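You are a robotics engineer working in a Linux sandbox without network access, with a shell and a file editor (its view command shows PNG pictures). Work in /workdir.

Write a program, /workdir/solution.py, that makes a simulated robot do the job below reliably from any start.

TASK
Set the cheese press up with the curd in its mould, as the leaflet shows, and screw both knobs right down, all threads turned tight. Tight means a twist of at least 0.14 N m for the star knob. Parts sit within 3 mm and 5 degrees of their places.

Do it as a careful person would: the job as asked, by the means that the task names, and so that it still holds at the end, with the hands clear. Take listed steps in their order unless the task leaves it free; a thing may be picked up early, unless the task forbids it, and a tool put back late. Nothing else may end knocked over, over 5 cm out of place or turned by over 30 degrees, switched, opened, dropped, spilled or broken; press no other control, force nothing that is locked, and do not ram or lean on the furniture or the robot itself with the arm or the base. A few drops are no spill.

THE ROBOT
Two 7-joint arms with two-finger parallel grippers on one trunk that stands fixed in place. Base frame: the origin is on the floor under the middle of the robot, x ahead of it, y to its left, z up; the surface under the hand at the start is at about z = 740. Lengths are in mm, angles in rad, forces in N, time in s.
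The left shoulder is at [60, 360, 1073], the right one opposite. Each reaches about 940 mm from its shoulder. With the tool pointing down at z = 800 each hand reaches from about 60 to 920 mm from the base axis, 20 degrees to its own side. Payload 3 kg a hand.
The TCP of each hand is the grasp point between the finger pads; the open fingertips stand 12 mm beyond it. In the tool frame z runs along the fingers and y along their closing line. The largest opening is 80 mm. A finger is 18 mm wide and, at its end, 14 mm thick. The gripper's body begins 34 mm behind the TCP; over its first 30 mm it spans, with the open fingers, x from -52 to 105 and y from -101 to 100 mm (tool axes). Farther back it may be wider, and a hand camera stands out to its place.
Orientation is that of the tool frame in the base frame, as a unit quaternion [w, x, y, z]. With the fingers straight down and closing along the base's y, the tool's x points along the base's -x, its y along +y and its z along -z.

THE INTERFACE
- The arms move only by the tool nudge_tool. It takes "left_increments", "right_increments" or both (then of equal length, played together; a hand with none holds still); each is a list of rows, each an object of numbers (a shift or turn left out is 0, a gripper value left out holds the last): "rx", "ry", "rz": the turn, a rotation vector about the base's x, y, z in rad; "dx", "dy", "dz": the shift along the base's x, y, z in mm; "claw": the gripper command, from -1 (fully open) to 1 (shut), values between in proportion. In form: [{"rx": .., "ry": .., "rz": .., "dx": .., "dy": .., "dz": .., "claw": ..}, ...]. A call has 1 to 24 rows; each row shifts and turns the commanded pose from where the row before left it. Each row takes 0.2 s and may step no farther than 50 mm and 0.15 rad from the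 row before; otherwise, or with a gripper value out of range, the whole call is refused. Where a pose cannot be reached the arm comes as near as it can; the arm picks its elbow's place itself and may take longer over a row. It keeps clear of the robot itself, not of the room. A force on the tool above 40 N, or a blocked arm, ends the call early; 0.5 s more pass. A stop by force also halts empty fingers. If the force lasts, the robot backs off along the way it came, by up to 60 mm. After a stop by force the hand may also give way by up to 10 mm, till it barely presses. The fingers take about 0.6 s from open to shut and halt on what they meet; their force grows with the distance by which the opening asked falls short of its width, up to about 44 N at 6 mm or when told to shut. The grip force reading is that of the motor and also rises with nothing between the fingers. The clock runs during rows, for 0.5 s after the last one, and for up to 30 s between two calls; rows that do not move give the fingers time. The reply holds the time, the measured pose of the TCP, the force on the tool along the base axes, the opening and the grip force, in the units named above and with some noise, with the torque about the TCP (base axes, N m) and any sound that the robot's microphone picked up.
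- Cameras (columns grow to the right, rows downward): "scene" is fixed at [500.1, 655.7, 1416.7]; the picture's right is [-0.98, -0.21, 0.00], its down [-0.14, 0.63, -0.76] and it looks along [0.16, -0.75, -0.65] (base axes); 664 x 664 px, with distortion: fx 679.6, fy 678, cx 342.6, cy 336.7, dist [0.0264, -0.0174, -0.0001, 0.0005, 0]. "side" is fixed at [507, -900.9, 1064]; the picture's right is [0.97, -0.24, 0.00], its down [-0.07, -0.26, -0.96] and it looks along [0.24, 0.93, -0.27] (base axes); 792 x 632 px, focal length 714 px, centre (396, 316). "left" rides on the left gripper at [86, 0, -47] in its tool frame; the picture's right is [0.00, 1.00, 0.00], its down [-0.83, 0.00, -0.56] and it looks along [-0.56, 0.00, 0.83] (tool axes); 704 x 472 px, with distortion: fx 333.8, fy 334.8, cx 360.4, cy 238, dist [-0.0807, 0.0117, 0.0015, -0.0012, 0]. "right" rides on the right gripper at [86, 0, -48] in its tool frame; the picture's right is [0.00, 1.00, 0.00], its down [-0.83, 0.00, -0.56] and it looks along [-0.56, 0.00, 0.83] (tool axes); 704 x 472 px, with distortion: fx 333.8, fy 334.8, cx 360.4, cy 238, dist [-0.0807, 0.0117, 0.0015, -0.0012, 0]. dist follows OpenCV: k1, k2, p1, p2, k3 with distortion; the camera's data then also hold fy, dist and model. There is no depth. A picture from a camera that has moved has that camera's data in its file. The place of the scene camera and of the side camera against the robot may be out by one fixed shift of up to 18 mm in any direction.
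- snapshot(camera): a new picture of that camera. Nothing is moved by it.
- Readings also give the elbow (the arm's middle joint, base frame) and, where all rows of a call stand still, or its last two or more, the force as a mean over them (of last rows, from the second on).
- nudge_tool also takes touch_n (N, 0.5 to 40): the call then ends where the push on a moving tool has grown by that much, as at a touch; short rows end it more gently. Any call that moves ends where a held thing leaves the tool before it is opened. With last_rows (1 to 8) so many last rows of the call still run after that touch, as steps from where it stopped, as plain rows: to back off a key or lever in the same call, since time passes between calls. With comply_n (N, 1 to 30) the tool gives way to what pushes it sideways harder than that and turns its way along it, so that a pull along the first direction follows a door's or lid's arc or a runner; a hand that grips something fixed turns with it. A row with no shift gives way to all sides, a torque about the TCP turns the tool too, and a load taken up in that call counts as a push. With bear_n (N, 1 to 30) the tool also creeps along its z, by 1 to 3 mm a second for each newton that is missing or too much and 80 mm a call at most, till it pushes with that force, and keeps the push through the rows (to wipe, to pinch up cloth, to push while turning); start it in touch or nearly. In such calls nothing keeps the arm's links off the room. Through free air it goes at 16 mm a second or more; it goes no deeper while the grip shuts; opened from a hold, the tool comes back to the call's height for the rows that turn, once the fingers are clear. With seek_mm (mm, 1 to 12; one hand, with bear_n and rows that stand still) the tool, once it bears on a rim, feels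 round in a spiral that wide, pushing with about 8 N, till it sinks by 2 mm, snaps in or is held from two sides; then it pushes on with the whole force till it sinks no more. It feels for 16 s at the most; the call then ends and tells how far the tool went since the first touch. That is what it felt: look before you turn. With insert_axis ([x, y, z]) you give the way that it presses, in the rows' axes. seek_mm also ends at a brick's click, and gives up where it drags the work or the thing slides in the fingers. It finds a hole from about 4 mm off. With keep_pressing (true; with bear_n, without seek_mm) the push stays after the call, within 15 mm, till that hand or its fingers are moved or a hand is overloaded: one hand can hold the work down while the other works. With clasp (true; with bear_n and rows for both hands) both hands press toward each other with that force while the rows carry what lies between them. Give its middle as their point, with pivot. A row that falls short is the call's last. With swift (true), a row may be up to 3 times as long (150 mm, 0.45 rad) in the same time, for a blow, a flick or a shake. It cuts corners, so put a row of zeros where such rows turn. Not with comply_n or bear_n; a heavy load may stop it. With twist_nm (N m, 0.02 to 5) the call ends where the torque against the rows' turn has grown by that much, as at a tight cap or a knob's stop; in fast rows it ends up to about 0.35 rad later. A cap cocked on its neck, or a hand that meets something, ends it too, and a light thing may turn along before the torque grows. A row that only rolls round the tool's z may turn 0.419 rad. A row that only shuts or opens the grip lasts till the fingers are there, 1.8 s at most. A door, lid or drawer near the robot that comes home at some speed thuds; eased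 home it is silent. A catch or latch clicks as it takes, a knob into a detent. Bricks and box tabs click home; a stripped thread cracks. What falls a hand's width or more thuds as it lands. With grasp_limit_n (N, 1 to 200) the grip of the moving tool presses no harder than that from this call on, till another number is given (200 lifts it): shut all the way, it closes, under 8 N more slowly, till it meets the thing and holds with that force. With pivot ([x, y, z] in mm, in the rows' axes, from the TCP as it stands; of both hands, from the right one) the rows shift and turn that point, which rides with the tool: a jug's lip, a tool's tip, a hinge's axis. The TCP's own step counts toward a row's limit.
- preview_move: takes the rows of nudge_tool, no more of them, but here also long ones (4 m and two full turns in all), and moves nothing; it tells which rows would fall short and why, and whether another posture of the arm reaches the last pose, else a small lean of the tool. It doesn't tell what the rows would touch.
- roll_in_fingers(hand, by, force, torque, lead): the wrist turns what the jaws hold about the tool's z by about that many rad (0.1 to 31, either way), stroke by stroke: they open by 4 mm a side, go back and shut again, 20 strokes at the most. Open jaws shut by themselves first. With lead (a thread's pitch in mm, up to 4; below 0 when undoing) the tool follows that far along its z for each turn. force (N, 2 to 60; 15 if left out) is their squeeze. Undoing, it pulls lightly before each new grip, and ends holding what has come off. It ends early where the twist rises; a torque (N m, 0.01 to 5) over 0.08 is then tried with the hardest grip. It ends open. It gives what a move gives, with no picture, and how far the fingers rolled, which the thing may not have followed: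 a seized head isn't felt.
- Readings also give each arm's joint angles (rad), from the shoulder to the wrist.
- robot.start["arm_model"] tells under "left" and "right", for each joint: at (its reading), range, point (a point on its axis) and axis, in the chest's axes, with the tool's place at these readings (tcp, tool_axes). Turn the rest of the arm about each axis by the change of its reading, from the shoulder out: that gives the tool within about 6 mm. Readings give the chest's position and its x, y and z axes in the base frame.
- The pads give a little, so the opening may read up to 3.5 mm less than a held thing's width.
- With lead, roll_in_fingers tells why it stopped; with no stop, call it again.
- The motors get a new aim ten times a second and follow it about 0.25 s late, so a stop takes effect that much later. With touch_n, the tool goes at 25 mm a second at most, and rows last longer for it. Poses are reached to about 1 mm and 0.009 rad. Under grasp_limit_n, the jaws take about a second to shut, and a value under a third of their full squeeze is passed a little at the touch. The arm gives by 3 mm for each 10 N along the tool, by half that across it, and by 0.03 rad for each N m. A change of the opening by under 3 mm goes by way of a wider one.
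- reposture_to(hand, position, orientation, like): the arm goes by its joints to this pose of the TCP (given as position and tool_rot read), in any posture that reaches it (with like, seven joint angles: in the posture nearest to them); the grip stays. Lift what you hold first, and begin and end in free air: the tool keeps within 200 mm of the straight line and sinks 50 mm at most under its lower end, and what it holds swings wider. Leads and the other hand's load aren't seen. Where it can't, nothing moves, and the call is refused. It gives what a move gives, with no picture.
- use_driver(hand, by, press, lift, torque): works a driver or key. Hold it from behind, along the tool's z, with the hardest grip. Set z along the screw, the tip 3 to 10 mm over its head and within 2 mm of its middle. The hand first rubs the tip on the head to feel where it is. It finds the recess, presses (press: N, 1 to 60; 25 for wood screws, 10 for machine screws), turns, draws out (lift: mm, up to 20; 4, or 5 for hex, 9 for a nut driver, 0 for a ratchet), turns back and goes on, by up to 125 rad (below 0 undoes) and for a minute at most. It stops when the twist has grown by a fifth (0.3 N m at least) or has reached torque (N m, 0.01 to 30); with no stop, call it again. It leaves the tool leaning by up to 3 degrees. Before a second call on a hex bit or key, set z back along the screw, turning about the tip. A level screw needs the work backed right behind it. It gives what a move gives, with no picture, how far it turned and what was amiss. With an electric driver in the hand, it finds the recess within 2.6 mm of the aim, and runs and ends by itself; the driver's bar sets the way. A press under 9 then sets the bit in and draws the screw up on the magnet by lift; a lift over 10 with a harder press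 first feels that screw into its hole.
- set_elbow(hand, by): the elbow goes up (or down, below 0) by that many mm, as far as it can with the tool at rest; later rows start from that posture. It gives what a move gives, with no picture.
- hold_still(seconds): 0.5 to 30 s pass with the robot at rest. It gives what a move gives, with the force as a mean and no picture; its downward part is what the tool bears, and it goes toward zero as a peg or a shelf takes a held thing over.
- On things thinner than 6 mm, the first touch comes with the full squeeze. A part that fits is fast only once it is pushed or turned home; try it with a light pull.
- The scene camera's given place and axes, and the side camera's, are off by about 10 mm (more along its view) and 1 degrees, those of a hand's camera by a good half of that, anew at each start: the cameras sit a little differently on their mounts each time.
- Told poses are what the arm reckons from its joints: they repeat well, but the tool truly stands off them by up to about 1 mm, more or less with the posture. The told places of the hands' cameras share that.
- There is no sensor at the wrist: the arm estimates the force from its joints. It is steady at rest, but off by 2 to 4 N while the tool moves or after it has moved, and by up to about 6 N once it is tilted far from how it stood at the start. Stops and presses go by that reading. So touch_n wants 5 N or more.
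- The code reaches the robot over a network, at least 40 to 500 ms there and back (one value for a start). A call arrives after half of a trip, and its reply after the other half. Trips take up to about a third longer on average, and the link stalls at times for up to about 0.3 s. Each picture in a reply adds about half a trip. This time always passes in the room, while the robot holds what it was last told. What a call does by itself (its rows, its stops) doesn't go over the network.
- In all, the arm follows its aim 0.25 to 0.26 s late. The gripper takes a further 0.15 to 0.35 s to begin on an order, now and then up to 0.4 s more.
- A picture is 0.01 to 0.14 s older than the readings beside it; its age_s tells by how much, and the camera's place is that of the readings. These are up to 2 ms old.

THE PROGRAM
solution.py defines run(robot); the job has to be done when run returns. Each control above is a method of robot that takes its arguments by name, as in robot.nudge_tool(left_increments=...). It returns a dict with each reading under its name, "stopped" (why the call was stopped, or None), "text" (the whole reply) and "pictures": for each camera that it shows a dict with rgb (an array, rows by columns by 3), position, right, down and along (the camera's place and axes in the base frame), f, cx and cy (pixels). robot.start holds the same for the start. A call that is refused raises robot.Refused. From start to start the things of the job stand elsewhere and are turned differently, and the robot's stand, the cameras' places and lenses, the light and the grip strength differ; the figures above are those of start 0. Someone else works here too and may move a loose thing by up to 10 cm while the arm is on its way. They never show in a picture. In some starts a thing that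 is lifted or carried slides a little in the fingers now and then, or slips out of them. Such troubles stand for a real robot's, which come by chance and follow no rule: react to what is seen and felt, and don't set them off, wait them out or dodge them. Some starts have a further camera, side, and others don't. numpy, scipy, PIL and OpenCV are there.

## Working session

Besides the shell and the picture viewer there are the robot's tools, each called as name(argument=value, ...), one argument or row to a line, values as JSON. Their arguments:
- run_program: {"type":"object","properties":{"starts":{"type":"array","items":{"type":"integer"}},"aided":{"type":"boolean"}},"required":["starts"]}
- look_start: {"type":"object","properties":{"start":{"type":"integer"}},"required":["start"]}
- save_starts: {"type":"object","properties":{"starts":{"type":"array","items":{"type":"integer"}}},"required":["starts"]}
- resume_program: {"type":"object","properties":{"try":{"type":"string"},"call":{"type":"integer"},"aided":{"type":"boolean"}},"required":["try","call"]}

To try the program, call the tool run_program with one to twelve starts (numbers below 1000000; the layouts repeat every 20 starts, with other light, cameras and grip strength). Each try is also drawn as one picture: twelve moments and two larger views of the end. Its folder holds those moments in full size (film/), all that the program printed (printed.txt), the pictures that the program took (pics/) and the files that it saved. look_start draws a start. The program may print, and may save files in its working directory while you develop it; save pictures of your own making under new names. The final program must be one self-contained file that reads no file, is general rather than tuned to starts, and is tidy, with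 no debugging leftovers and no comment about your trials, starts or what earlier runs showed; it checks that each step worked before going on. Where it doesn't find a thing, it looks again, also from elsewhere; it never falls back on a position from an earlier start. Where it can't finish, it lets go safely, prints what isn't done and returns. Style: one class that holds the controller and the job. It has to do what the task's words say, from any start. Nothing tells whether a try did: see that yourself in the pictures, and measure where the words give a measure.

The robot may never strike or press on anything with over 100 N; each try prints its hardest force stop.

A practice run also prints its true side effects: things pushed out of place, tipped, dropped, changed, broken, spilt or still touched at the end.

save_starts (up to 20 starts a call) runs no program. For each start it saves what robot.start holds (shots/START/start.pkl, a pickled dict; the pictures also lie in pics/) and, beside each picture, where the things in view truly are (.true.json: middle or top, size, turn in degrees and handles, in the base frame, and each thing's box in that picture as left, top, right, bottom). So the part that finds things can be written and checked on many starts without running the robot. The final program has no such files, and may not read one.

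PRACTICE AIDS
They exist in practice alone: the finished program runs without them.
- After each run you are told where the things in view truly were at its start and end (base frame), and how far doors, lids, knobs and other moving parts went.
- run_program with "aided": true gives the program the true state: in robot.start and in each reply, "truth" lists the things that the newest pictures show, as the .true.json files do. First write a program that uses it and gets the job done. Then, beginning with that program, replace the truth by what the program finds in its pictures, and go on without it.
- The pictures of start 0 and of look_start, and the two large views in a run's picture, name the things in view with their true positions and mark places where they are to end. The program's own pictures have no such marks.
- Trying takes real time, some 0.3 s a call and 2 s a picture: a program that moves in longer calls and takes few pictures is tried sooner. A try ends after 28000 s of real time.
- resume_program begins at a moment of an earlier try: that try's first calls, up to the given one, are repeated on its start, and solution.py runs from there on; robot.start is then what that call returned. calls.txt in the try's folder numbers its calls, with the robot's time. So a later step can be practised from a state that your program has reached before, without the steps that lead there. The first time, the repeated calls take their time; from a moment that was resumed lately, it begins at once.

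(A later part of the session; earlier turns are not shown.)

```bash
cd /workdir; for s in 40 46 49; do echo "--- $s"; sed -n '/screw_down/,$p' runs/012_start$s/log.txt | sed 's/stopped in row/row/; s/the commanded pose.*\[\]//; s/stretch.*//' | grep -v "shut w" | cut -c1-290 | awk '/stroke/{n++; if(n>15||n%5==1)print; next}{print}'; done
```

```text
--- 40
[66]   screw_down
[75]     fit_standing knob n1 0.85 [-0.46  0.02  0.34][-0.1 -0.  -0. ]
[78]       stroke 9 [602.6, -99.0, 953.4] F [-0.6, 0.3, -1.4] T [-0.24, -0.05, 0.11] w 34.6
[98]       stroke 15 [602.3, -99.6, 951.4] F [0.9, -2.2, 1.0] T [0.15, 0.16, 0.04] w 34.6
[116]   short left [ 1.98  2.46 -0.12][0.1 0.4 0.1] goal [602.92 -98.86 949.42] 
[118]       stroke 15 [600.9, -101.9, 949.6] F [-4.2, -11.7, 2.4] T [0.22, 0.23, 0.07] w 34.6
[120]   short left [ 3.38  6.16 -0.5 ][0.  0.5 0.4] goal [602.92 -98.86 949.  ] 
[124]   short left [ 3.38  7.46 -4.09][-0.4  0.3  0.4] goal [602.92 -98.86 948.59] 
[128]   short left [ 3.88  6.56 -3.87][-0.7  0.1  0. ] goal [602.92 -98.86 948.17] 
[132]   short left [ 2.28  5.06 -2.45][-0.7 -0.1 -0.4] goal [602.92 -98.86 947.75] 
[136]   short left [ 0.58  5.16 -0.54][-0.2  0.1 -0.2] goal [602.92 -98.86 947.34] 
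[138]       stroke 15 [602.1, -98.3, 950.0] F [-1.8, -14.7, 3.2] T [0.13, -0.09, 0.06] w 33.6
[140]   short left [ 0.48  5.06 -3.32][-0.6  0.2 -0.1] goal [602.92 -98.86 946.92] 
[142]       stroke 15 [600.9, -98.8, 947.1] F [-1.8, -12.8, 6.0] T [-0.04, 0.08, 0.05] w 34.7
[144]   short left [ 2.58  4.46 -0.4 ][-0.7 -0.1 -0.2] goal [602.92 -98.86 946.5 ] 
[146]       stroke 15 [605.9, -94.2, 946.0] F [2.2, -10.1, 2.9] T [-0.1, -0.16, 0.12] w 33.6
[148]   short left [0.68 3.56 0.11][-0.2 -0.2 -0.4] goal [602.92 -98.86 946.09] 
[150]       stroke 15 [600.6, -99.7, 950.3] F [-2.3, -16.2, 7.4] T [0.04, 0.11, 0.11] w 33.6
[152]   short left [ 1.98  5.66 -3.18][-0.7 -0.1 -0.2] goal [602.92 -98.86 945.98] 
[154]       stroke 15 [602.2, -98.2, 947.1] F [-4.8, -15.3, 8.6] T [-0.15, -0.06, 0.11] w 33.6
[156]   short left [ 3.58  8.36 -4.88][-0.6 -0.1  0.1] goal [602.92 -98.86 945.98] 
[158]       stroke 15 [603.1, -96.9, 945.8] F [-3.2, -14.5, 8.6] T [0.04, 0.07, 0.09] w 33.6
[160]   short left [ 2.98  6.36 -2.88][-0.8 -0.1  0.1] goal [602.92 -98.86 945.98] 
[162]       stroke 15 [605.9, -94.6, 944.9] F [4.4, -13.5, 4.7] T [0.04, -0.09, 0.1] w 34.7
[164]   short left [ 1.88  7.06 -1.78][-0.2 -0.2 -0.4] goal [602.92 -98.86 945.98] 
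[166]       stroke 15 [601.0, -98.1, 946.7] F [-2.3, -13.0, 4.3] T [0.01, -0.07, 0.14] w 33.6
[168]   short left [ 4.18  5.46 -0.68][-0.3 -0.1  0.6] goal [602.92 -98.86 945.98] 
[170]       stroke 15 [603.8, -98.1, 950.0] F [-1.9, -15.7, 8.7] T [0.17, 0.25, -0.02] w 32.4
[172]   short left [ 3.18 10.26 -4.88][-0.5  0.   0.1] goal [602.92 -98.86 945.98] 
[174]       stroke 16 [603.0, -95.1, 942.1] F [-2.8, -11.3, 2.4] T [0.24, 0.05, 0.04] w 34.6
[176]   short left [3.98 7.96 0.12][-0.2 -0.2  0.6] goal [602.92 -98.86 945.98] 
[178]       stroke 15 [604.2, -96.0, 946.5] F [-0.8, -9.6, 0.6] T [-0.12, -0.04, 0.06] w 33.6
[180]   short left [3.38 6.26 0.12][-0.5  0.   0.6] goal [602.92 -98.86 945.98] 
[182]       stroke 15 [603.0, -98.5, 946.1] F [-2.0, -8.7, 0.4] T [-0.12, 0.21, 0.05] w 33.6
[184]   short left [ 2.78  6.46 -1.08][-0.3  0.3  0.8] goal [602.92 -98.86 945.98] 
[186]       stroke 15 [602.4, -98.8, 945.7] F [-2.8, -10.9, 3.5] T [0.12, 0.36, 0.11] w 33.6
[188]   short left [ 2.58  6.76 -0.58][-0.1  0.3  0.3] goal [602.92 -98.86 945.98] 
[190]       stroke 15 [602.4, -98.3, 947.4] F [-3.9, -10.6, 3.1] T [-0.06, -0.06, 0.05] w 33.6
[192]   short left [ 4.88 10.36 -0.18][-0.3  0.3  0.4] goal [602.92 -98.86 945.98] 
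[194]       stroke 15 [603.6, -97.0, 950.8] F [-2.1, -12.8, 7.1] T [-0.25, 0.12, 0.03] w 33.6
[196]   short left [ 4.18  9.66 -4.68][-0.3  0.4  0.5] goal [602.92 -98.86 945.98] 
[196] PRINT Setback: the knob does not get tight
[196] == ('end', 0) held=False t=524.9 cpu=29
[196]   screw_down
[202]     fit_standing knob n1 0.85 [1.72 2.33 0.22][-0.   0.   2.9]
[205]       stroke 16 [604.3, -96.8, 945.6] F [-0.9, -1.6, -0.8] T [-0.06, 0.03, -0.1] w 34.6
[205]   ! nudge_tool row 14 (left hand): the torque grew by the amount asked;  [604.3, -96.8, 945.6] F [-0.9, -1.6, -0.8] w 34.6
[209]       stroke 11 [604.8, -96.6, 946.4] F [-0.1, -2.8, 0.2] T [0.05, 0.12, 0.04] w 34.6
[209]   ! nudge_tool row 3 (left hand): the torque grew by the amount asked;  [604.8, -96.6, 946.4] F [-0.1, -2.8, 0.2] w 34.6
[210]   check_seated
[213]     fit_standing knob n1 0.86 [ 1.1   1.79 -0.18][-0.1  0.1  1.4]
[235] probe 15 16.3 0.07/34.6 0.34/34.6 0.41/34.6 0.32/34.6 0.32/34.4 0.29/34.1 0.17/33.7 0.31/33.6 0.35/34.0 0.29/34.3 0.32/34.6 0.26/34.6 0.18/34.6 0.13/34.4 0.16/34.1 0.12/33.6 0.38/33.7 0.34/34.1 0.28/34.4 0.25/34.6 [603.7, -97.3, 946.6]
[238]    free [-0.35, 0.04, 0.07]
[249] probe 25 25.8 0.05/34.1 0.54/34.3 0.47/34.4 0.38/34.4 0.36/34.2 0.29/33.8 0.20/33.5 0.66/33.5 0.64/33.8 0.49/34.1 [604.5, -97.5, 946.1]
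[251]    free [-0.11, 0.23, 0.12]
[262] probe 200 25.1 0.14/34.1 0.55/34.3 0.46/34.4 0.35/34.4 0.31/34.3 0.32/34.0 0.19/33.6 0.57/33.5 0.56/33.8 0.53/34.1 [604.5, -98.0, 946.6]
[264]    free [-0.14, 0.15, 0.12]
[268] end t 678.4 cpu 29.720400512
--- 46
[75]   screw_down
[81]     fit_standing knob n1 0.80 [-0.01  0.13 -0.01][ 0.1 -0.   0.4]
[84]       stroke 14 [765.6, -170.9, 953.3] F [1.2, -0.5, 2.8] T [0.07, 0.0, -0.11] w 34.5
[104]       stroke 15 [766.4, -171.7, 950.8] F [3.0, -5.2, 0.3] T [0.1, -0.12, -0.11] w 34.5
[106]   short right [-0.83  3.61  0.44][-0.2  0.3  0.6] goal [ 765.43 -170.21  951.46] 
[110]   short right [-1.63  5.41  0.16][0.1 0.1 0.1] goal [ 765.43 -170.21  951.04] 
[114]   short right [-1.53 11.51 -0.22][0.  0.3 0.4] goal [ 765.43 -170.21  950.62] 
[116]   ! nudge_tool row 9 (right hand): the held thing left the tool;  [767.6, -159.3, 953.4] F [4.1, 0.6, -0.2] w 0.0
[118]   short right [-2.43  1.21  0.17][-0.1  0.2  0.2] goal [ 765.43 -170.21  950.43] 
[122]   short right [-1.23 11.31 -0.4 ][-0.5  0.4 -0.5] goal [ 765.43 -170.21  950.  ] 
[124]       stroke 16 [765.6, -158.5, 949.2] F [-0.8, -0.3, 0.5] T [-0.1, -0.22, -0.25] w 0.0
[134]   short right [-1.73  2.01 -0.15][-0.4 -0.   0.1] goal [ 765.43 -170.21  948.75] 
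[138]   short right [-1.43  0.41  1.77][-0.3 -0.1  0. ] goal [ 765.43 -170.21  948.33] 
[142]   short right [-1.73  0.81  0.59][ 0.1 -0.2  0. ] goal [ 765.43 -170.21  947.91] 
[144]       stroke 15 [765.3, -170.5, 946.9] F [0.2, 0.0, 0.7] T [-0.08, -0.14, -0.12] w 0.0
[148]       stroke 15 [765.2, -169.9, 947.0] F [-0.4, -0.8, 1.6] T [-0.02, -0.13, -0.09] w 0.0
[152]       stroke 15 [765.8, -170.7, 946.3] F [0.0, 0.7, 0.1] T [-0.05, -0.07, -0.13] w 0.0
[154]   short right [-1.83  0.31  0.88][-0.1  0.2  0.3] goal [ 765.43 -170.21  947.22] 
[156]       stroke 15 [765.7, -170.3, 946.7] F [1.0, 0.5, 0.0] T [-0.04, 0.0, -0.16] w 0.0
[160]       stroke 15 [764.4, -169.9, 946.6] F [0.3, 0.0, 0.2] T [0.08, 0.01, -0.18] w 0.0
[164]       stroke 15 [766.4, -170.2, 946.7] F [0.4, 0.9, -0.7] T [-0.16, -0.1, -0.19] w 0.0
[166]   short right [-1.63  1.11  0.48][0.1 0.1 0.3] goal [ 765.43 -170.21  947.22] 
[168]       stroke 15 [765.4, -169.9, 946.7] F [0.1, -0.3, 0.3] T [-0.1, 0.03, -0.09] w 0.0
[172]       stroke 15 [765.4, -171.0, 946.6] F [0.2, 0.4, 0.5] T [-0.17, -0.09, -0.15] w 0.0
[176]       stroke 15 [765.3, -170.6, 946.3] F [0.2, -1.3, 0.5] T [-0.03, -0.01, -0.15] w 0.0
[180]       stroke 15 [765.3, -170.5, 946.5] F [-0.6, 0.4, 1.6] T [0.04, -0.2, -0.04] w 0.0
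[184]       stroke 15 [765.3, -170.3, 946.6] F [0.1, 0.9, 1.3] T [-0.14, -0.09, -0.1] w 0.0
[188]       stroke 15 [765.7, -170.5, 946.8] F [0.3, 0.8, 0.4] T [-0.09, -0.17, -0.09] w 0.0
[192]       stroke 15 [765.2, -169.8, 946.0] F [-0.2, 0.3, 0.8] T [-0.15, -0.23, -0.06] w 0.0
[196]       stroke 15 [765.5, -170.8, 946.7] F [0.3, -0.7, 1.3] T [0.01, -0.06, -0.26] w 0.0
[200]       stroke 15 [765.3, -169.8, 946.4] F [0.1, -0.2, -0.3] T [-0.16, -0.07, -0.11] w 0.2
[202] PRINT Setback: the knob does not get tight
[202] == ('end', 0) held=False t=518.4 cpu=31
[202]   screw_down
[208]     fit_standing knob n1 0.26 [-0.68  0.11  0.78][-0.   0.  -2.8]
[208] PRINT Setback: the knob is not where it was
[208] == ('knob', 80.0) held=False t=524.1 cpu=31
[208]   search knob
[225]     sure knob [ 689.1 -325.3  747.6] h-4.2 t0.0 0.79 0.33 True
[225] == ('knob', 80.0) held=False t=550.1 cpu=32
[225]     plan_move knob right cost 0.0 lean -0 open 54 spot None
[231]     sure knob [ 689.4 -325.6  747.9] h-4.0 t0.0 0.81 0.34 True
[231]     fit_standing knob n1 0.81 [ 0. -0.  0.][-0.  0.  0.]
[234]     sure knob [ 689.2 -325.5  748.3] h-4.0 t0.0 0.83 0.33 True
[234]     fit_standing knob n1 0.83 [0. 0. 0.][-0.  0. -0.]
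[239]     fit_held knob 0.79 [ 0.24 -0.08 -0.19][ 0.2  0.3 -0.1]
[239] == ('knob', 80.0) held=True t=573.5 cpu=33
[240]   insert
[244]     fit_held knob 0.75 [-0.01  0.01 -0.  ][ 0.1 -0.1  0.1]
[244]     fit_standing base n1 0.22 [-2.71  0.01  0.39][0.  0.  0.2]
[244]     fit_standing base n1 0.34 [ 7.22 -9.17 -0.11][-0. -0. -5.]
[244]   search base
[248]     fit_held knob 0.82 [-0.22 -0.03  0.13][ 0.1 -0.2  0.2]
[252]     fit_held knob 0.78 [ 0.02  0.02 -0.04][-0.1 -0.  -0.2]
[256]     fit_held knob 0.77 [ 0.06 -0.01 -0.01][0.  0.2 0.2]
[260]     fit_held knob 0.80 [-0.03  0.01  0.01][-0.1 -0.1 -0.1]
[260]     sure base [ 796.6 -103.7  741.2] h-72.3 t0.1 0.73 0.57 True
[260] PRINT Setback: the base was not where it had been
[260] PRINT Traceback (most recent call last):
  File "solution.py", line 1902, in run
    _main(job) if "_main" in globals() else job.run()
    ~~~~~^^^^^
  File "solution.py", line 1935, in _main
    hand, knob = job.busy, job.fitted[-1]
                           ~~~~~~~~~~^^^^
IndexError: list index out of range

[260] end t 606.3 cpu 39.420121993
--- 49
[66]   screw_down
[72]     fit_standing knob n1 0.81 [-0.15  0.19 -0.07][-0.  -0.1 -0.1]
[75]       stroke 15 [718.2, -137.0, 952.3] F [2.3, -2.1, 0.9] T [-0.15, -0.09, 0.1] w 34.6
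[95]       stroke 15 [719.1, -138.0, 949.8] F [2.4, -5.4, 1.4] T [-0.3, 0.13, -0.03] w 34.6
[97]   short right [-1.37  2.62 -0.88][-0.4  0.3  0.5] goal [ 718.37 -136.42  950.28] 
[101]   short right [-1.47  6.52 -0.47][0.1 0.5 0.2] goal [ 718.37 -136.42  949.87] 
[105]   short right [-2.77 10.32 -2.05][-0.4  0.1  0.4] goal [ 718.37 -136.42  949.45] 
[107]   ! nudge_tool row 7 (right hand): the held thing left the tool;  [718.7, -125.3, 948.8] F [5.6, 1.2, -2.1] w 7.8
[111]   ! nudge_tool row 5 (right hand): the held thing left the tool;  [721.1, -138.7, 951.6] F [5.4, -0.1, -1.4] w 0.0
[112]   check_seated
[115]     fit_standing knob n1 0.23 [-0.45 -1.65 -0.99][-0.2  0.3  8.8]
[115]     fit_standing knob n1 0.27 [ 0.63 -4.12  0.45][ 1.3 -2.4  6.8]
[115]     fit_standing knob n1 0.29 [-1.56  0.39  0.42][-3.6  1.6  0.8]
[115]     fit_standing knob n1 0.33 [ 1.47 -3.34 -1.69][  2.6   0.5 -14.7]
[115]     fit_standing knob n1 0.24 [ 0.57 -2.02 -3.25][ 1.6  2.4 12.5]
[115]     fit_standing knob n1 0.29 [-1.5   3.04  5.28][ 1.1 -2.3 15.7]
[118]     fit_standing knob n2 0.20 [-2.1  -0.74 -0.97][ 0.3 -0.2  3.2]
[118]     fit_standing knob n2 0.22 [-0.16 -3.19  1.32][ 2.8 -3.9  8.9]
[118]     fit_standing knob n2 0.26 [ 2.13 -1.73  2.37][  3.6  -1.2 -11.8]
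[118]     fit_standing knob n2 0.27 [ 2.49 -2.96 -1.88][  3.3  -0.9 -15.2]
[118]     fit_standing knob n2 0.23 [ 1.12 -1.2  -3.15][ 1.3 -4.4  7.1]
[118]     fit_standing knob n2 0.26 [ 2.84 -3.56  0.94][ 4.6  1.3 17.5]
[118] PRINT Setback: the knob is not where it was
[118] == ('knob', 80.0) held=False t=255.9 cpu=30
[118]     plan_move knob right cost 1.5 lean -0 open 54 spot None
[124]     sure knob [ 602.7 -375.   741.3] h-29.2 t0.4 0.65 0.31 True
[124]     fit_standing knob n1 0.65 [-0.  0.  0.][ 0. -0.  0.]
[127]     sure knob [ 602.8 -374.9  741.1] h-29.0 t0.4 0.37 0.16 False
[127] PRINT Setback: the knob is not where it was
[127] == ('knob', 80.0) held=False t=271.9 cpu=30
[127]   search knob
[144]     sure knob [ 555.7 -460.9  739.4] h-31.8 t0.1 0.80 0.22 True
[144] == ('knob', 80.0) held=False t=297.4 cpu=31
[144]     plan_move knob right cost 0.1 lean 6 open 54 spot None
[150]     sure knob [ 555.6 -461.   739.7] h-31.4 t0.0 0.79 0.34 True
[150]     fit_standing knob n1 0.79 [-0. -0. -0.][-0. -0. -0.]
[153]     sure knob [ 555.8 -461.1  739.1] h-31.4 t0.1 0.79 0.34 True
[153]     fit_standing knob n1 0.82 [-0.  0. -0.][-0. -0.  0.]
[158]     fit_held knob 0.80 [ 0.58 -0.11 -0.41][ 0.   0.3 -0. ]
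[158] == ('knob', 80.0) held=True t=321.1 cpu=33
[159]   insert
[163]     fit_held knob 0.76 [-0.03  0.08  0.02][-0.1  0.   0. ]
[163]     fit_standing base n1 0.26 [ 2.73 -1.19 -0.63][-0.1  0.  -0.3]
[163]     fit_standing base n1 0.69 [-9.79 -9.04  0.73][-0.   0.  -6.4]
[163]     fit_rod_tops 0.27 [ 0.83  0.22 -0.6 ][-0.  0.  0.]
[166]     fit_held knob 0.76 [ 0.04 -0.02 -0.01][ 0.1 -0.  -0. ]
[166]     fit_standing base n2 0.72 [-0.87 -0.19  0.51][-0.  0.  0.]
[166]     fit_rod_tops 0.37 [0.19 0.21 0.16][-0.  0.  0.]
[167]   ! nudge_tool row 1 (right hand): the force on the tool changed by as much as was asked;  [702.8, -148.8, 968.5] F [-0.6, -0.2, 1.5] w 34.3
[167] PRINT Setback: the right hand did not get through: row 1 (right hand): the force on the tool changed by as much as was asked; the commanded pose now lies on the row's line, as far along as the tool got
[167] == ('knob', 80.0) held=True t=340.0 cpu=35
[168]   insert
[172]     fit_held knob 0.77 [ 0.02 -0.05 -0.05][ 0.2  0.1 -0. ]
[172]     fit_standing base n1 0.67 [-0.56 -0.26  0.04][-0.1  0.  -0.1]
[172]     fit_rod_tops 0.35 [0.01 0.53 0.24][-0.  0.  0.]
[175]     fit_held knob 0.75 [ 0.07 -0.02 -0.05][ 0.  0. -0.]
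[175]     fit_standing base n2 0.69 [ 0.01 -0.62 -0.35][-0.1  0.1 -0. ]
[175]     fit_rod_tops 0.38 [-0.05  0.35  0.65][-0.  0.  0.]
[176]   ! nudge_tool row 1 (right hand): the force on the tool changed by as much as was asked;  [701.7, -148.6, 968.4] F [-0.1, -1.0, 0.9] w 34.3
[176] PRINT Setback: the right hand did not get through: row 1 (right hand): the force on the tool changed by as much as was asked; the commanded pose now lies on the row's line, as far along as the tool got
[176] PRINT Traceback (most recent call last):
  File "solution.py", line 1902, in run
    _main(job) if "_main" in globals() else job.run()
    ~~~~~^^^^^
  File "solution.py", line 1935, in _main
    hand, knob = job.busy, job.fitted[-1]
                           ~~~~~~~~~~^^^^
IndexError: list index out of range

[176] end t 352.9 cpu 36.718084311999995
```

```bash
cd /workdir && wc -l src/*.py && cat build.sh
```

```text
   76 src/a_geom.py
  163 src/b_models.py
  217 src/c_vision.py
  341 src/d_detect.py
  464 src/e_plan.py
  514 src/f_job.py
  132 src/z_debug.py
 1907 total
#!/bin/bash
# build.sh [final | extra files...]
cd /workdir
if [ "$1" = final ]; then cat src/[a-y]_*.py > solution.py; else cat src/[a-z]_*.py "$@" > solution.py; fi
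python3 -c "import ast;ast.parse(open('solution.py').read())" && wc -l solution.py
```

```bash
cd /workdir && cat src/f_job.py
```

```text
# ---------------------------------------------------------------- the controller and the job

# Each part, with the rod that it goes on, in the leaflet's order.
STEPS = [("tray", 0), ("mould", 0), ("curd", 0), ("follower", 0), ("pusher", 0), ("oak bar", 0),
         *[("spring", x) for x in RODS], ("red bar", 0), *[("collar", x) for x in RODS], *[("knob", x) for x in RODS]]
# Where the left hand's camera stands to look over the table, its heading and its lean; the right one's are mirrored.
LOOKOUTS = [((590, 10, 1090), 0.35, 0.3), ((600, 230, 1090), -0.6, 0.3), ((730, 300, 1040), 0.0, 0.12),
            ((600, 460, 1090), 0.0, 0.3)]
OTHER_LOOKOUTS = [(0, 0, 0), (45, 70, 0), (-45, -50, -20)]
PARKING = (490, 540, 1040)
LEGS_PER_STEP = 24
AWKWARD = 24
TIGHT = 0.22


def rows_through(poses, step, swing=0.14):
    """The rows that lead through these poses, none longer than step or turning more than swing."""
    rows = []
    for start, end in zip(poses, poses[1:]):
        change = difference(start, end)
        count = math.ceil(max(np.linalg.norm(change[:3]) / step, np.linalg.norm(change[3:]) / swing, 0.1))
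        rows += [dict(zip(("dx", "dy", "dz", "rx", "ry", "rz"), map(float, change / count)))] * count
    return rows


def sure(thing):
    return thing.share > 0.42 and thing.colour > 0.1


class CheesePress:
    """Drives the two arms and does the job, leg by leg. A leg that goes wrong raises RuntimeError,
    and the next one is chosen from how things then stand."""

    def __init__(self, robot):
        self.robot, self.reading = robot, robot.start
        self.mounts, self.table_colours = {}, {}
        self.things, self.fitted, self.tightened, self.snags = [], [], [], []
        self.base = self.bare = self.held = self.busy = None
        self.lookouts = itertools.cycle(OTHER_LOOKOUTS)

    # ---- moving

    def tool(self, hand):
        w, *vector = self.reading[hand + "_tool_rot"]
        pose = shift(*self.reading[hand + "_position"])
        pose[:3, :3] = Rotation.from_quat([*vector, w]).as_matrix()
        return pose

    def width(self, hand):
        return self.reading[hand + "_grip_width"]

    def at(self, hand, goal):
        miss = difference(self.tool(hand), goal)
        return np.linalg.norm(miss[:3]) < 5 and np.linalg.norm(miss[3:]) < 0.04

    def play(self, hand, rows, **options):
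        """Plays the rows and tells whether they ran to their end."""
        for first in range(0, len(rows), 24):
            self.reading = self.robot.nudge_tool(**{hand + "_increments": rows[first:first + 24]}, **options)
            if self.reading["stopped"]:
                return False
        return True

    def move(self, hand, *poses, step=30.0):
        if not self.play(hand, rows_through([self.tool(hand), *poses], step)):
            raise RuntimeError(f"the {hand} arm was stopped: {self.reading['stopped']}")

    def feel(self, hand, *poses, step=5.0, force=8.0):
        """Moves slowly, stops at a touch, and tells whether the way was free."""
        return self.play(hand, rows_through([self.tool(hand), *poses], step, 0.05), touch_n=force)

    def creep(self, hand, *poses):
        if not (self.feel(hand, *poses, step=10.0) and self.at(hand, poses[-1])):
            self.snags.append(poses[-1])
            raise RuntimeError(f"the {hand} hand did not get through: {self.reading['stopped'] or 'it fell short'}")

    def descend(self, hand, goal):
        """Lines up over the goal and comes straight down to it."""
        self.creep(hand, *straight_up(hand, goal, max(0, (self.tool(hand) - goal)[2, 3]))[::-1])

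    def rise(self, hand, height):
        self.move(hand, *straight_up(hand, self.tool(hand), height)[1:], step=8)

    def open_to(self, hand, opening):
        self.play(hand, [{"claw": float(np.clip(1 - opening / 40, -1, 1))}])

    def shut(self, hand, force):
        self.play(hand, [{"claw": 1.0}], grasp_limit_n=force)

    def straighten(self, hand, goal, leeway):
        """Brings the arm back to the posture that the plans count on, if it has strayed from it."""
        angles = joint_angles(hand, goal)
        if abs(self.reading[hand + "_joint angles"][6] - angles[6]) > leeway or not self.at(hand, goal):
            *vector, w = Rotation.from_matrix(goal[:3, :3]).as_quat().tolist()
            with contextlib.suppress(self.robot.Refused):
                self.reading = self.robot.reposture_to(hand=hand, position=goal[:3, 3].tolist(),
                                                       orientation=[w, *vector], like=angles)
        if not self.at(hand, goal):
            self.snags.append(goal)
            raise RuntimeError(f"the {hand} arm fell short")

    def others(self, *parts):
        return [thing for thing in self.things if not any(thing is part for part in parts)]

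    def scene(self, *without):
        """The scene in which to carry a plan out: with a little more slack than it was made with."""
        return relief(self.others(*without), self.snags, 2.5)

    def travel(self, hand, goal, high=False):
        """Goes clear of everything to a pose straight over the goal, with the other arm out of the way.
        It keeps over the height of the loose parts or, if high, of the rods, wherever they may be."""
        if self.busy not in (None, hand):
            self.park(self.busy)
        self.busy, part, load = hand, None, None
        if self.held and self.held.hand == hand:
            part, skin = self.held.part, SHAPES[self.held.part.kind].skin
            load = carry(self.held.grip, skin[::len(skin) // 400 + 1])
        loose = [SHAPES[thing.kind].height for thing in self.others(part, *self.fitted) if thing.kind in PARTS]
        floor = TABLE + 28 + max([ROD_TOP if high else 30, *loose])
        tools = route(self.scene(part), hand, self.tool(hand), goal, self.width(hand), load, floor)
        self.move(hand, *straight_up(hand, self.tool(hand), (tools[0] - self.tool(hand))[2, 3])[1:])
        self.straighten(hand, self.tool(hand), 0.5)
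        self.move(hand, *tools[2:-1:2], tools[-1])
        self.straighten(hand, tools[-1], 0.15)

    def park(self, hand):
        self.travel(hand, shift(*PARKING * np.array([1, SIDES[hand], 1])) @ DOWN, high=True)
        self.busy = None

    # ---- looking

    def look(self, hand):
        """A view; if the hand holds a part that shows in it, also a new measure of how that sits in the fingers."""
        self.reading = self.robot.hold_still(seconds=0.5)
        held = self.held if self.held and self.held.hand == hand else None
        picture = self.robot.snapshot(camera=hand)["pictures"][hand]
        view = make_view(hand, picture, self.reading[hand + "_position"], self.width(hand) + bool(held))
        if hand in self.mounts:
            view.camera, view.table = view.tool @ self.mounts[hand], self.table_colours[hand]
        if held:
            grip, share = fit_held(view, held.part.kind, held.grip)
            if share > 0.35:
                held.grip, view.load = grip, [Record(kind=held.part.kind, pose=view.tool @ grip)]
        return view

    def sweep_table(self, hand, offset):
        """Pictures of that hand's half of the table."""
        views, side = [], SIDES[hand]
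        for place, yaw, lean in LOOKOUTS:
            axes = turn(side * yaw * Z) @ turn(lean * Y) @ DOWN
            self.travel(hand, shift(*np.add(place, offset) * (1, side, 1)) @ axes @ shift(*-CAMERA_MOUNT[:3, 3]), True)
            if not self.held and self.width(hand) < 75:
                self.open_to(hand, 80)
            views.append(self.look(hand))
        return views

    def survey(self):
        """Finds every thing, and how the cameras sit on the hands."""
        views, things, offset = [], [], next(self.lookouts)
        self.park("right")
        for hand in SIDES:
            own = self.sweep_table(hand, offset)
            mount = mount_from_pads(own)
            for view in own:
                view.camera = view.tool @ mount
            self.mounts[hand], self.table_colours[hand] = mount, table_colour(own)
            for view in own:
                view.table = self.table_colours[hand]
            views += own
        for kind in (*GROUNDS, "leaflet", *PARTS):
            things += detect(kind, views, PARTS.get(kind, 1), things)
        if not any(thing.kind == "base" and sure(thing) for thing in things):
            raise RuntimeError("the base is nowhere to be seen")
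        self.things, self.base = things, things[0]
        face_pins(self.base, views)
        self.mounts = adjust(views, self.mounts, [t for t in things if t.kind != "leaflet" and t.share > 0.5])
        for view in views:
            view.camera = view.tool @ self.mounts[view.hand]
        self.bare = bare_ground(views, things)

    def search(self, kind, others):
        """Looks over the table for a thing of that kind, apart from the others; first with the hand that is out."""
        views, found, offset = [], [], next(self.lookouts)
        for hand in sorted(SIDES, key=lambda hand: hand != self.busy):
            views += self.sweep_table(hand, offset)
            found = list(filter(sure, detect(kind, views, 1, others)))
            if found and found[0].share > 0.55:
                break
        if not found:
            raise RuntimeError(f"the {kind} is nowhere to be seen")
        return found[0]

    def forget(self, part):
        """Gives up the place of a part that is not there, so that it is looked for anew."""
        self.things = self.others(part)
        self.fitted = [thing for thing in self.fitted if thing is not part]
        raise RuntimeError(f"the {part.kind} is not where it was")

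    def support(self, kind):
        return next(thing for thing in (self.base, *self.fitted) if thing.kind == HANDLING[kind].support)

    def seat(self, kind, x):
        """The pose of a part at home in the press."""
        support = self.support(kind)
        under = HANDLING[support.kind].seat if support is not self.base else 0
        return shift(*carry(support.pose, (x, 0, HANDLING[kind].seat - under))) @ turn(heading(self.base.pose) * Z)

    def shift_press(self, pose):
        """Takes a new pose for the base, and carries the fitted parts along."""
        change = shift(*pose[:3, 3]) @ turn(heading(pose) * Z) @ inverse(self.base.pose)
        for thing in (self.base, *self.fitted):
            thing.pose = change @ thing.pose

    def sight_base(self, views):
        """Measures where the base stands. If it is not near its place, it is looked for, and the leg ends."""
        pose, share = fit_standing(views, "base", self.base.pose, self.fitted, [1.5, 1.5, 0.7, 0.001, 0.001, 0.01])
        if share < 0.55:
            wider = fit_standing(views, "base", pose, self.fitted, [6, 6, 0.7, 0.001, 0.001, 0.08], 30, 0.7)
            pose, share = wider if wider[1] > share + 0.08 else (pose, share)
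        if share < 0.35:
            pose = self.search("base", []).pose
            self.shift_press(max((pose, pose @ turn(math.pi * Z)), key=lambda one: one[:3, 0] @ self.base.pose[:3, 0]))
            raise RuntimeError("the base was not where it had been")
        self.shift_press(pose)

    def sight_seat(self, views, kind, x):
        """Measures where the press stands, and then the very thing that the part goes into or over."""
        self.sight_base(views)
        support = self.support(kind)
        if HANDLING[kind].entry == ROD_TOP:
            self.shift_press(fit_rod_tops(views, self.base.pose, [x] if x else RODS)[0])
        elif support is not self.base:
            support.pose = fit_standing(views, support.kind, support.pose, [self.base, *self.fitted[:-2]],
                                        [1, 1, 0.5, 0.001, 0.001, 0.01 * (support.kind == "tray")], 1)[0]

    # ---- taking parts

    def holding(self):
        width, kind = self.width(self.held.hand), self.held.part.kind
        return width > 0.4 and -(10 if kind == "curd" else 4.5) < width - HANDLING[kind].width < 3.5

    def approach(self, part, plan):
        """Comes down over a part and looks at it twice on the way.
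        Gives the planned tool pose, set right by those looks, or None if the part lies too differently."""
        hand, planned, views = plan.hand, part.pose, []
        self.travel(hand, raised(plan.tool, 75))
        self.open_to(hand, plan.opening)
        for height in (75, 42):
            self.descend(hand, raised(part.pose @ inverse(planned) @ plan.tool, height))
            views.append(self.look(hand))
            found = settle(part.kind, part.pose, views, self.others(part))
            if not sure(found) or fit_standing(views[-1:], part.kind, found.pose, [self.base], np.zeros(6), 1)[1] < 0.3:
                self.forget(part)
            part.pose = found.pose
            if np.abs(difference(planned, part.pose) / (5, 5, 4, 0.1, 0.1, 0.3)).max() > 1:
                return None
        return part.pose @ inverse(planned) @ plan.tool

    def take(self, part, plan):
        hand, tool = plan.hand, self.approach(part, plan)
        if tool is None:
            return
        self.creep(hand, raised(tool, 38), tool)
        frame, local = clasped(part.kind, inverse(self.tool(hand)) @ part.pose)
        self.shut(hand, HANDLING[part.kind].force)
        self.held = Record(hand=hand, part=part, grip=frame @ local, spot=plan.spot, tries=0)
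        if not self.holding():
            self.held = None
            self.open_to(hand, plan.opening)
            self.snags.append(tool)
            raise RuntimeError(f"the fingers missed the {part.kind}")
        self.rise(hand, 25)
        self.look(hand)

    def drag(self, bar, plan):
        """Presses on a bar with the fingertips and draws it along."""
        hand, tool = plan.hand, self.approach(bar, plan)
        if tool is None:
            return
        self.creep(hand, raised(tool, 10))
        self.feel(hand, raised(tool, -6), step=2.0, force=6.0)
        self.play(hand, rows_through([change @ tool for change in plan.path], 4.5), bear_n=8, insert_axis=[0, 0, -1])
        bar.pose = shift(*(self.tool(hand) - tool)[:2, 3]) @ bar.pose
        self.rise(hand, 40)

    def tow(self, plan):
        """Lifts one end of the press a little by its rod, and draws it along."""
        hand = plan.hand
        self.travel(hand, raised(self.base.pose @ plan.grip, 40))
        self.open_to(hand, 30)
        self.descend(hand, raised(self.base.pose @ plan.grip, 40))
        self.sight_seat([self.look(hand)], "knob", plan.x)
        tool = self.base.pose @ plan.grip
        self.descend(hand, tool)
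        self.shut(hand, 200)
        lifted = shift(*carry(turn(heading(self.base.pose) * Z), (-math.copysign(5, plan.x), 0, 10))) @ tool
        if self.width(hand) > 4:
            self.play(hand, rows_through([tool, *[change @ lifted for change in plan.path], plan.path[-1] @ tool], 5.5))
        made = min(plan.path, key=lambda change: np.linalg.norm((change @ tool - self.tool(hand))[:2, 3]))
        self.shift_press(made @ self.base.pose)
        self.open_to(hand, 30)
        self.rise(hand, 45)
        self.sight_base([self.look(hand)])

    def make_room(self, part, x):
        """Draws a bar into reach, or the press to a handier place. Tells whether there was a way to."""
        others, press = self.others(part), [self.base, *self.fitted]
        if part.kind.endswith("bar") and (plan := plan_drag(part, others, self.bare, self.snags)):
            self.drag(part, plan)
        elif plan := plan_tow(press, RODS[len(self.tightened):], part, self.seat(part.kind, x),
                              self.others(part, *press), self.bare, self.snags):
            self.tow(plan)
        return plan is not None

    def fetch(self, kind, x):
        """Takes a part of that kind, or does what is needed before it can be taken."""
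        seat = self.seat(kind, x)
        loose = [thing for thing in self.others(*self.fitted) if thing.kind == kind]
        if not loose:
            self.things.append(self.search(kind, self.things))
            return
        part = min(loose, key=lambda thing: np.linalg.norm((thing.pose - seat)[:2, 3]))
        plan = plan_move(part, seat, self.others(part), self.bare, self.snags)
        costs = [plan_strokes(relief(self.things), self.base.pose @ shift(rod, 0, KNOB_DOWN)).cost
                 for rod in RODS[len(self.tightened):] if kind == "knob"]
        if max([plan.cost, *costs]) > AWKWARD and self.make_room(part, x):
            return
        if not np.isfinite(plan.cost):
            self.forget(part)
        self.take(part, plan)

    # ---- leaving parts

    def let_go(self, gap):
        held, self.held = self.held, None
        held.part.pose = self.tool(held.hand) @ held.grip
        self.open_to(held.hand, HANDLING[held.part.kind].width + gap)

    def put_aside(self):
        """Sets the held part down: on the spot chosen for it, or else on the handiest free one."""
        held, hand, part = self.held, self.held.hand, self.held.part
        scene, spots = self.scene(part), [held.spot]
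        if held.spot is None:
            spots = free_spots(scene, part.kind, self.others(part), self.bare)
            spots = sorted(spots, key=lambda spot: np.linalg.norm((spot - self.tool(hand))[:2, 3]))[:300:3]
        held.spot = None
        ways = [set_downs(scene, hand, part.kind, spot, inverse(held.grip)[None]) for spot in spots]
        way = min(ways, key=lambda way: way.costs[0], default=None)
        if way is None or not np.isfinite(way.costs[0]):
            raise RuntimeError(f"there is no place to put the {part.kind}")
        spot = way.tools[0] @ held.grip
        self.travel(hand, raised(way.tools[0], 30))
        self.descend(hand, raised(way.tools[0], 22))
        self.look(hand)
        self.feel(hand, raised(spot @ inverse(held.grip), way.rises[0] + 0.5), step=3.0, force=6.0)
        self.let_go(12)
        self.rise(hand, 35)

    def insert(self, x, way):
        """Brings the held part over its place, lines it up by sight and lowers it home."""
        held, hand, kind, views = self.held, self.held.hand, self.held.part.kind, []
        how, spin = HANDLING[kind], inverse(self.seat(kind, x)) @ way.tools[0] @ held.grip
        top = max(how.entry, how.seat + way.rises[0])

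        def over(height, aside=(0, 0)):
            tool = raised(self.seat(kind, x) @ spin @ inverse(held.grip), height - how.seat)
            return nudged(tool, np.r_[aside @ unit(tool[:3, :2].T * (1, 1, 0)), 0, 0, 0])

        def over_now():
            return how.seat + (self.tool(hand) - over(how.seat))[2, 3]

        def sight():
            views.append(self.look(hand))
            if not views[-1].load:
                raise RuntimeError(f"the {kind} does not show in the fingers")
            self.sight_seat(views[-3:], kind, x)

        for aside in ((20, 55), (20, -55)) if kind.endswith("bar") else [(0, 0)]:
            self.travel(hand, over(top + 35, aside))
            sight()
        for height in (top + 45, top + 9) if over_now() > top + 70 else [top + 9]:
            self.descend(hand, over(height))
            sight()
        for aside in (0, 0, 1.5, -1.5, 3, -3):
            needed = rises(self.scene(held.part), hand, over(how.seat)[None], how.width + 7)[1, 0]
            goal = how.seat + np.clip(needed, 0.3 if kind in ("tray", "mould", "knob") else 1.2, way.rises[0] + 3)
            self.creep(hand, over(top + 4, (aside, 0)))
            if self.feel(hand, over(max(goal, how.entry - 8), (aside, 0)), step=2.0, force=6.0) and goal < how.entry - 8:
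                self.feel(hand, over(goal), step=4.0)
            if over_now() < min(goal + 3, how.entry - 3):
                return
            self.rise(hand, top + 8 - over_now())
            views.clear()
            sight()
        raise RuntimeError(f"the {kind} does not go in")

    def check_seated(self, hand, part, x, home):
        """Backs off and looks whether the part rests on its seat, at that height over the base's underside."""
        kind, views, how = part.kind, [], HANDLING[part.kind]
        seat = shift(*self.seat(kind, x)[:3, 3]) @ turn(heading(part.pose) * Z)
        around = [thing for thing in (self.base, *self.fitted) if thing is not part]
        spread = np.array([1, 1, 1.5, 0.01, 0.01, 0 if kind in ROUND else 0.15 if kind == "knob" else 0.02])
        for _ in range(2):
            self.rise(hand, 35)
            views.append(self.look(hand))
            pose, share = fit_standing(views, kind, raised(seat, home - how.seat), around, spread)
            for height in steps(home, how.entry, 5) if share < 0.62 else ():
                other = fit_standing(views, kind, raised(seat, height - how.seat), around, spread * (2, 2, 2, 6, 6, 2), 6)
                pose, share = other if other[1] > share + 0.08 else (pose, share)
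            miss = difference(raised(seat, home - how.seat), pose)
            part.pose = pose
            if share > 0.4 and np.abs(miss[:5] / (3, 3, 4 if kind == "spring" else 3, 0.08, 0.08)).max() < 1:
                return
        if share < 0.4:
            self.forget(part)
        raise RuntimeError(f"the {kind} is not down on its seat")

    def place(self, x):
        """Fits the held part, or puts it aside to be taken anew."""
        held, hand, part = self.held, self.held.hand, self.held.part
        self.reading, held.tries = self.robot.hold_still(seconds=0.5), held.tries + 1
        seat = self.seat(part.kind, x)
        if self.holding():
            way = seatings(self.scene(part), hand, part.kind, seat, inverse(held.grip)[None])
            if held.spot is not None or held.tries > 2 or not np.isfinite(way.costs[0]):
                self.put_aside()
                return
            self.insert(x, way)
        self.let_go(7)
        if np.linalg.norm((part.pose - seat)[:2, 3]) > 15:
            self.forget(part)
        self.check_seated(hand, part, x, HANDLING[part.kind].seat)
        self.fitted.append(part)

    def screw_down(self, knob, x):
        """Turns a knob down its rod, stroke by stroke, until the twist has stopped it twice at the same place."""
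        lowest = self.base.pose @ shift(x, 0, KNOB_DOWN)
        plan = plan_strokes(self.scene(knob), lowest)
        if not np.isfinite(plan.cost):
            raise RuntimeError("there is no way to turn the knob")
        hand, since_stop = plan.hand, math.inf

        def hold(angle, sink=0.0):
            return shift(*knob.pose[:3, 3] - sink * Z) @ turn((heading(lowest) + angle) * Z) @ plan.grip

        def farthest_back():
            return plan.high + 0.1 - (plan.high + 0.1 + heading(lowest) - heading(knob.pose)) % LOBE

        self.travel(hand, raised(hold(farthest_back()), 40))
        self.open_to(hand, 48)
        self.descend(hand, raised(hold(farthest_back()), 35))
        knob.pose, share = fit_standing([self.look(hand)], "knob", knob.pose, [self.base], [1, 1, 0.7, 0.005, 0.005, 0.15])
        if share < 0.4:
            self.forget(knob)
        self.descend(hand, hold(farthest_back()))
        for _ in range(int(10 * 2 * math.pi / (plan.high - plan.low))):
            first = farthest_back()
            self.shut(hand, 15)
            stroke = [hold(angle, PITCH * (first - angle) / (2 * math.pi) + 0.7) for angle in steps(first, plan.low, 0.14)]
            stopped = not self.play(hand, rows_through([hold(first), *stroke[1:]], 20, 0.149), twist_nm=TIGHT)
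            last = plan.low - 1 + (heading(inverse(lowest) @ self.tool(hand) @ inverse(plan.grip)) - plan.low + 1) % (2 * math.pi)
            knob.pose = knob.pose @ turn((last - first) * Z)
            knob.pose[2, 3] = max(lowest[2, 3], knob.pose[2, 3] - PITCH * (first - last) / (2 * math.pi))
            self.open_to(hand, 48)
            since_stop += first - last
            if stopped and since_stop < 1:
                self.check_seated(hand, knob, x, KNOB_DOWN)
                self.tightened.append(knob)
                return
            since_stop = 0 if stopped else since_stop
            self.move(hand, *[hold(angle) for angle in steps(last, farthest_back(), 0.13)[1:]])
        raise RuntimeError("the knob does not get tight")

    # ---- the job

    def next_leg(self):
        if self.base is None:
            self.survey()
        elif sum(part.kind == "knob" for part in self.fitted) > len(self.tightened):
            self.screw_down(self.fitted[-1], RODS[len(self.tightened)])
        elif self.held:
            self.place(STEPS[len(self.fitted)][1])
        else:
            self.fetch(*STEPS[len(self.fitted)])

    def clear_away(self):
        if self.held and self.holding():
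            self.put_aside()
        self.held = None
        if self.busy:
            self.park(self.busy)

    def attempt(self, leg):
        try:
            leg()
        except (RuntimeError, self.robot.Refused) as trouble:
            print("Setback:", trouble)

    def run(self):
        legs = collections.Counter()
        while len(self.tightened) < len(RODS) and max(legs.values(), default=0) < LEGS_PER_STEP:
            legs[len(self.fitted), len(self.tightened)] += 1
            self.attempt(self.next_leg)
        for _ in range(3):
            self.attempt(self.clear_away)
        undone = [f"fit the {kind}" for kind, _ in STEPS[len(self.fitted):]]
        undone += ["screw a knob down"] * (len(RODS) - len(self.tightened))
        print("Not done: " + ", ".join(undone) if undone else "The press is set up and both knobs are tight.")


def run(robot):
    CheesePress(robot).run()
```

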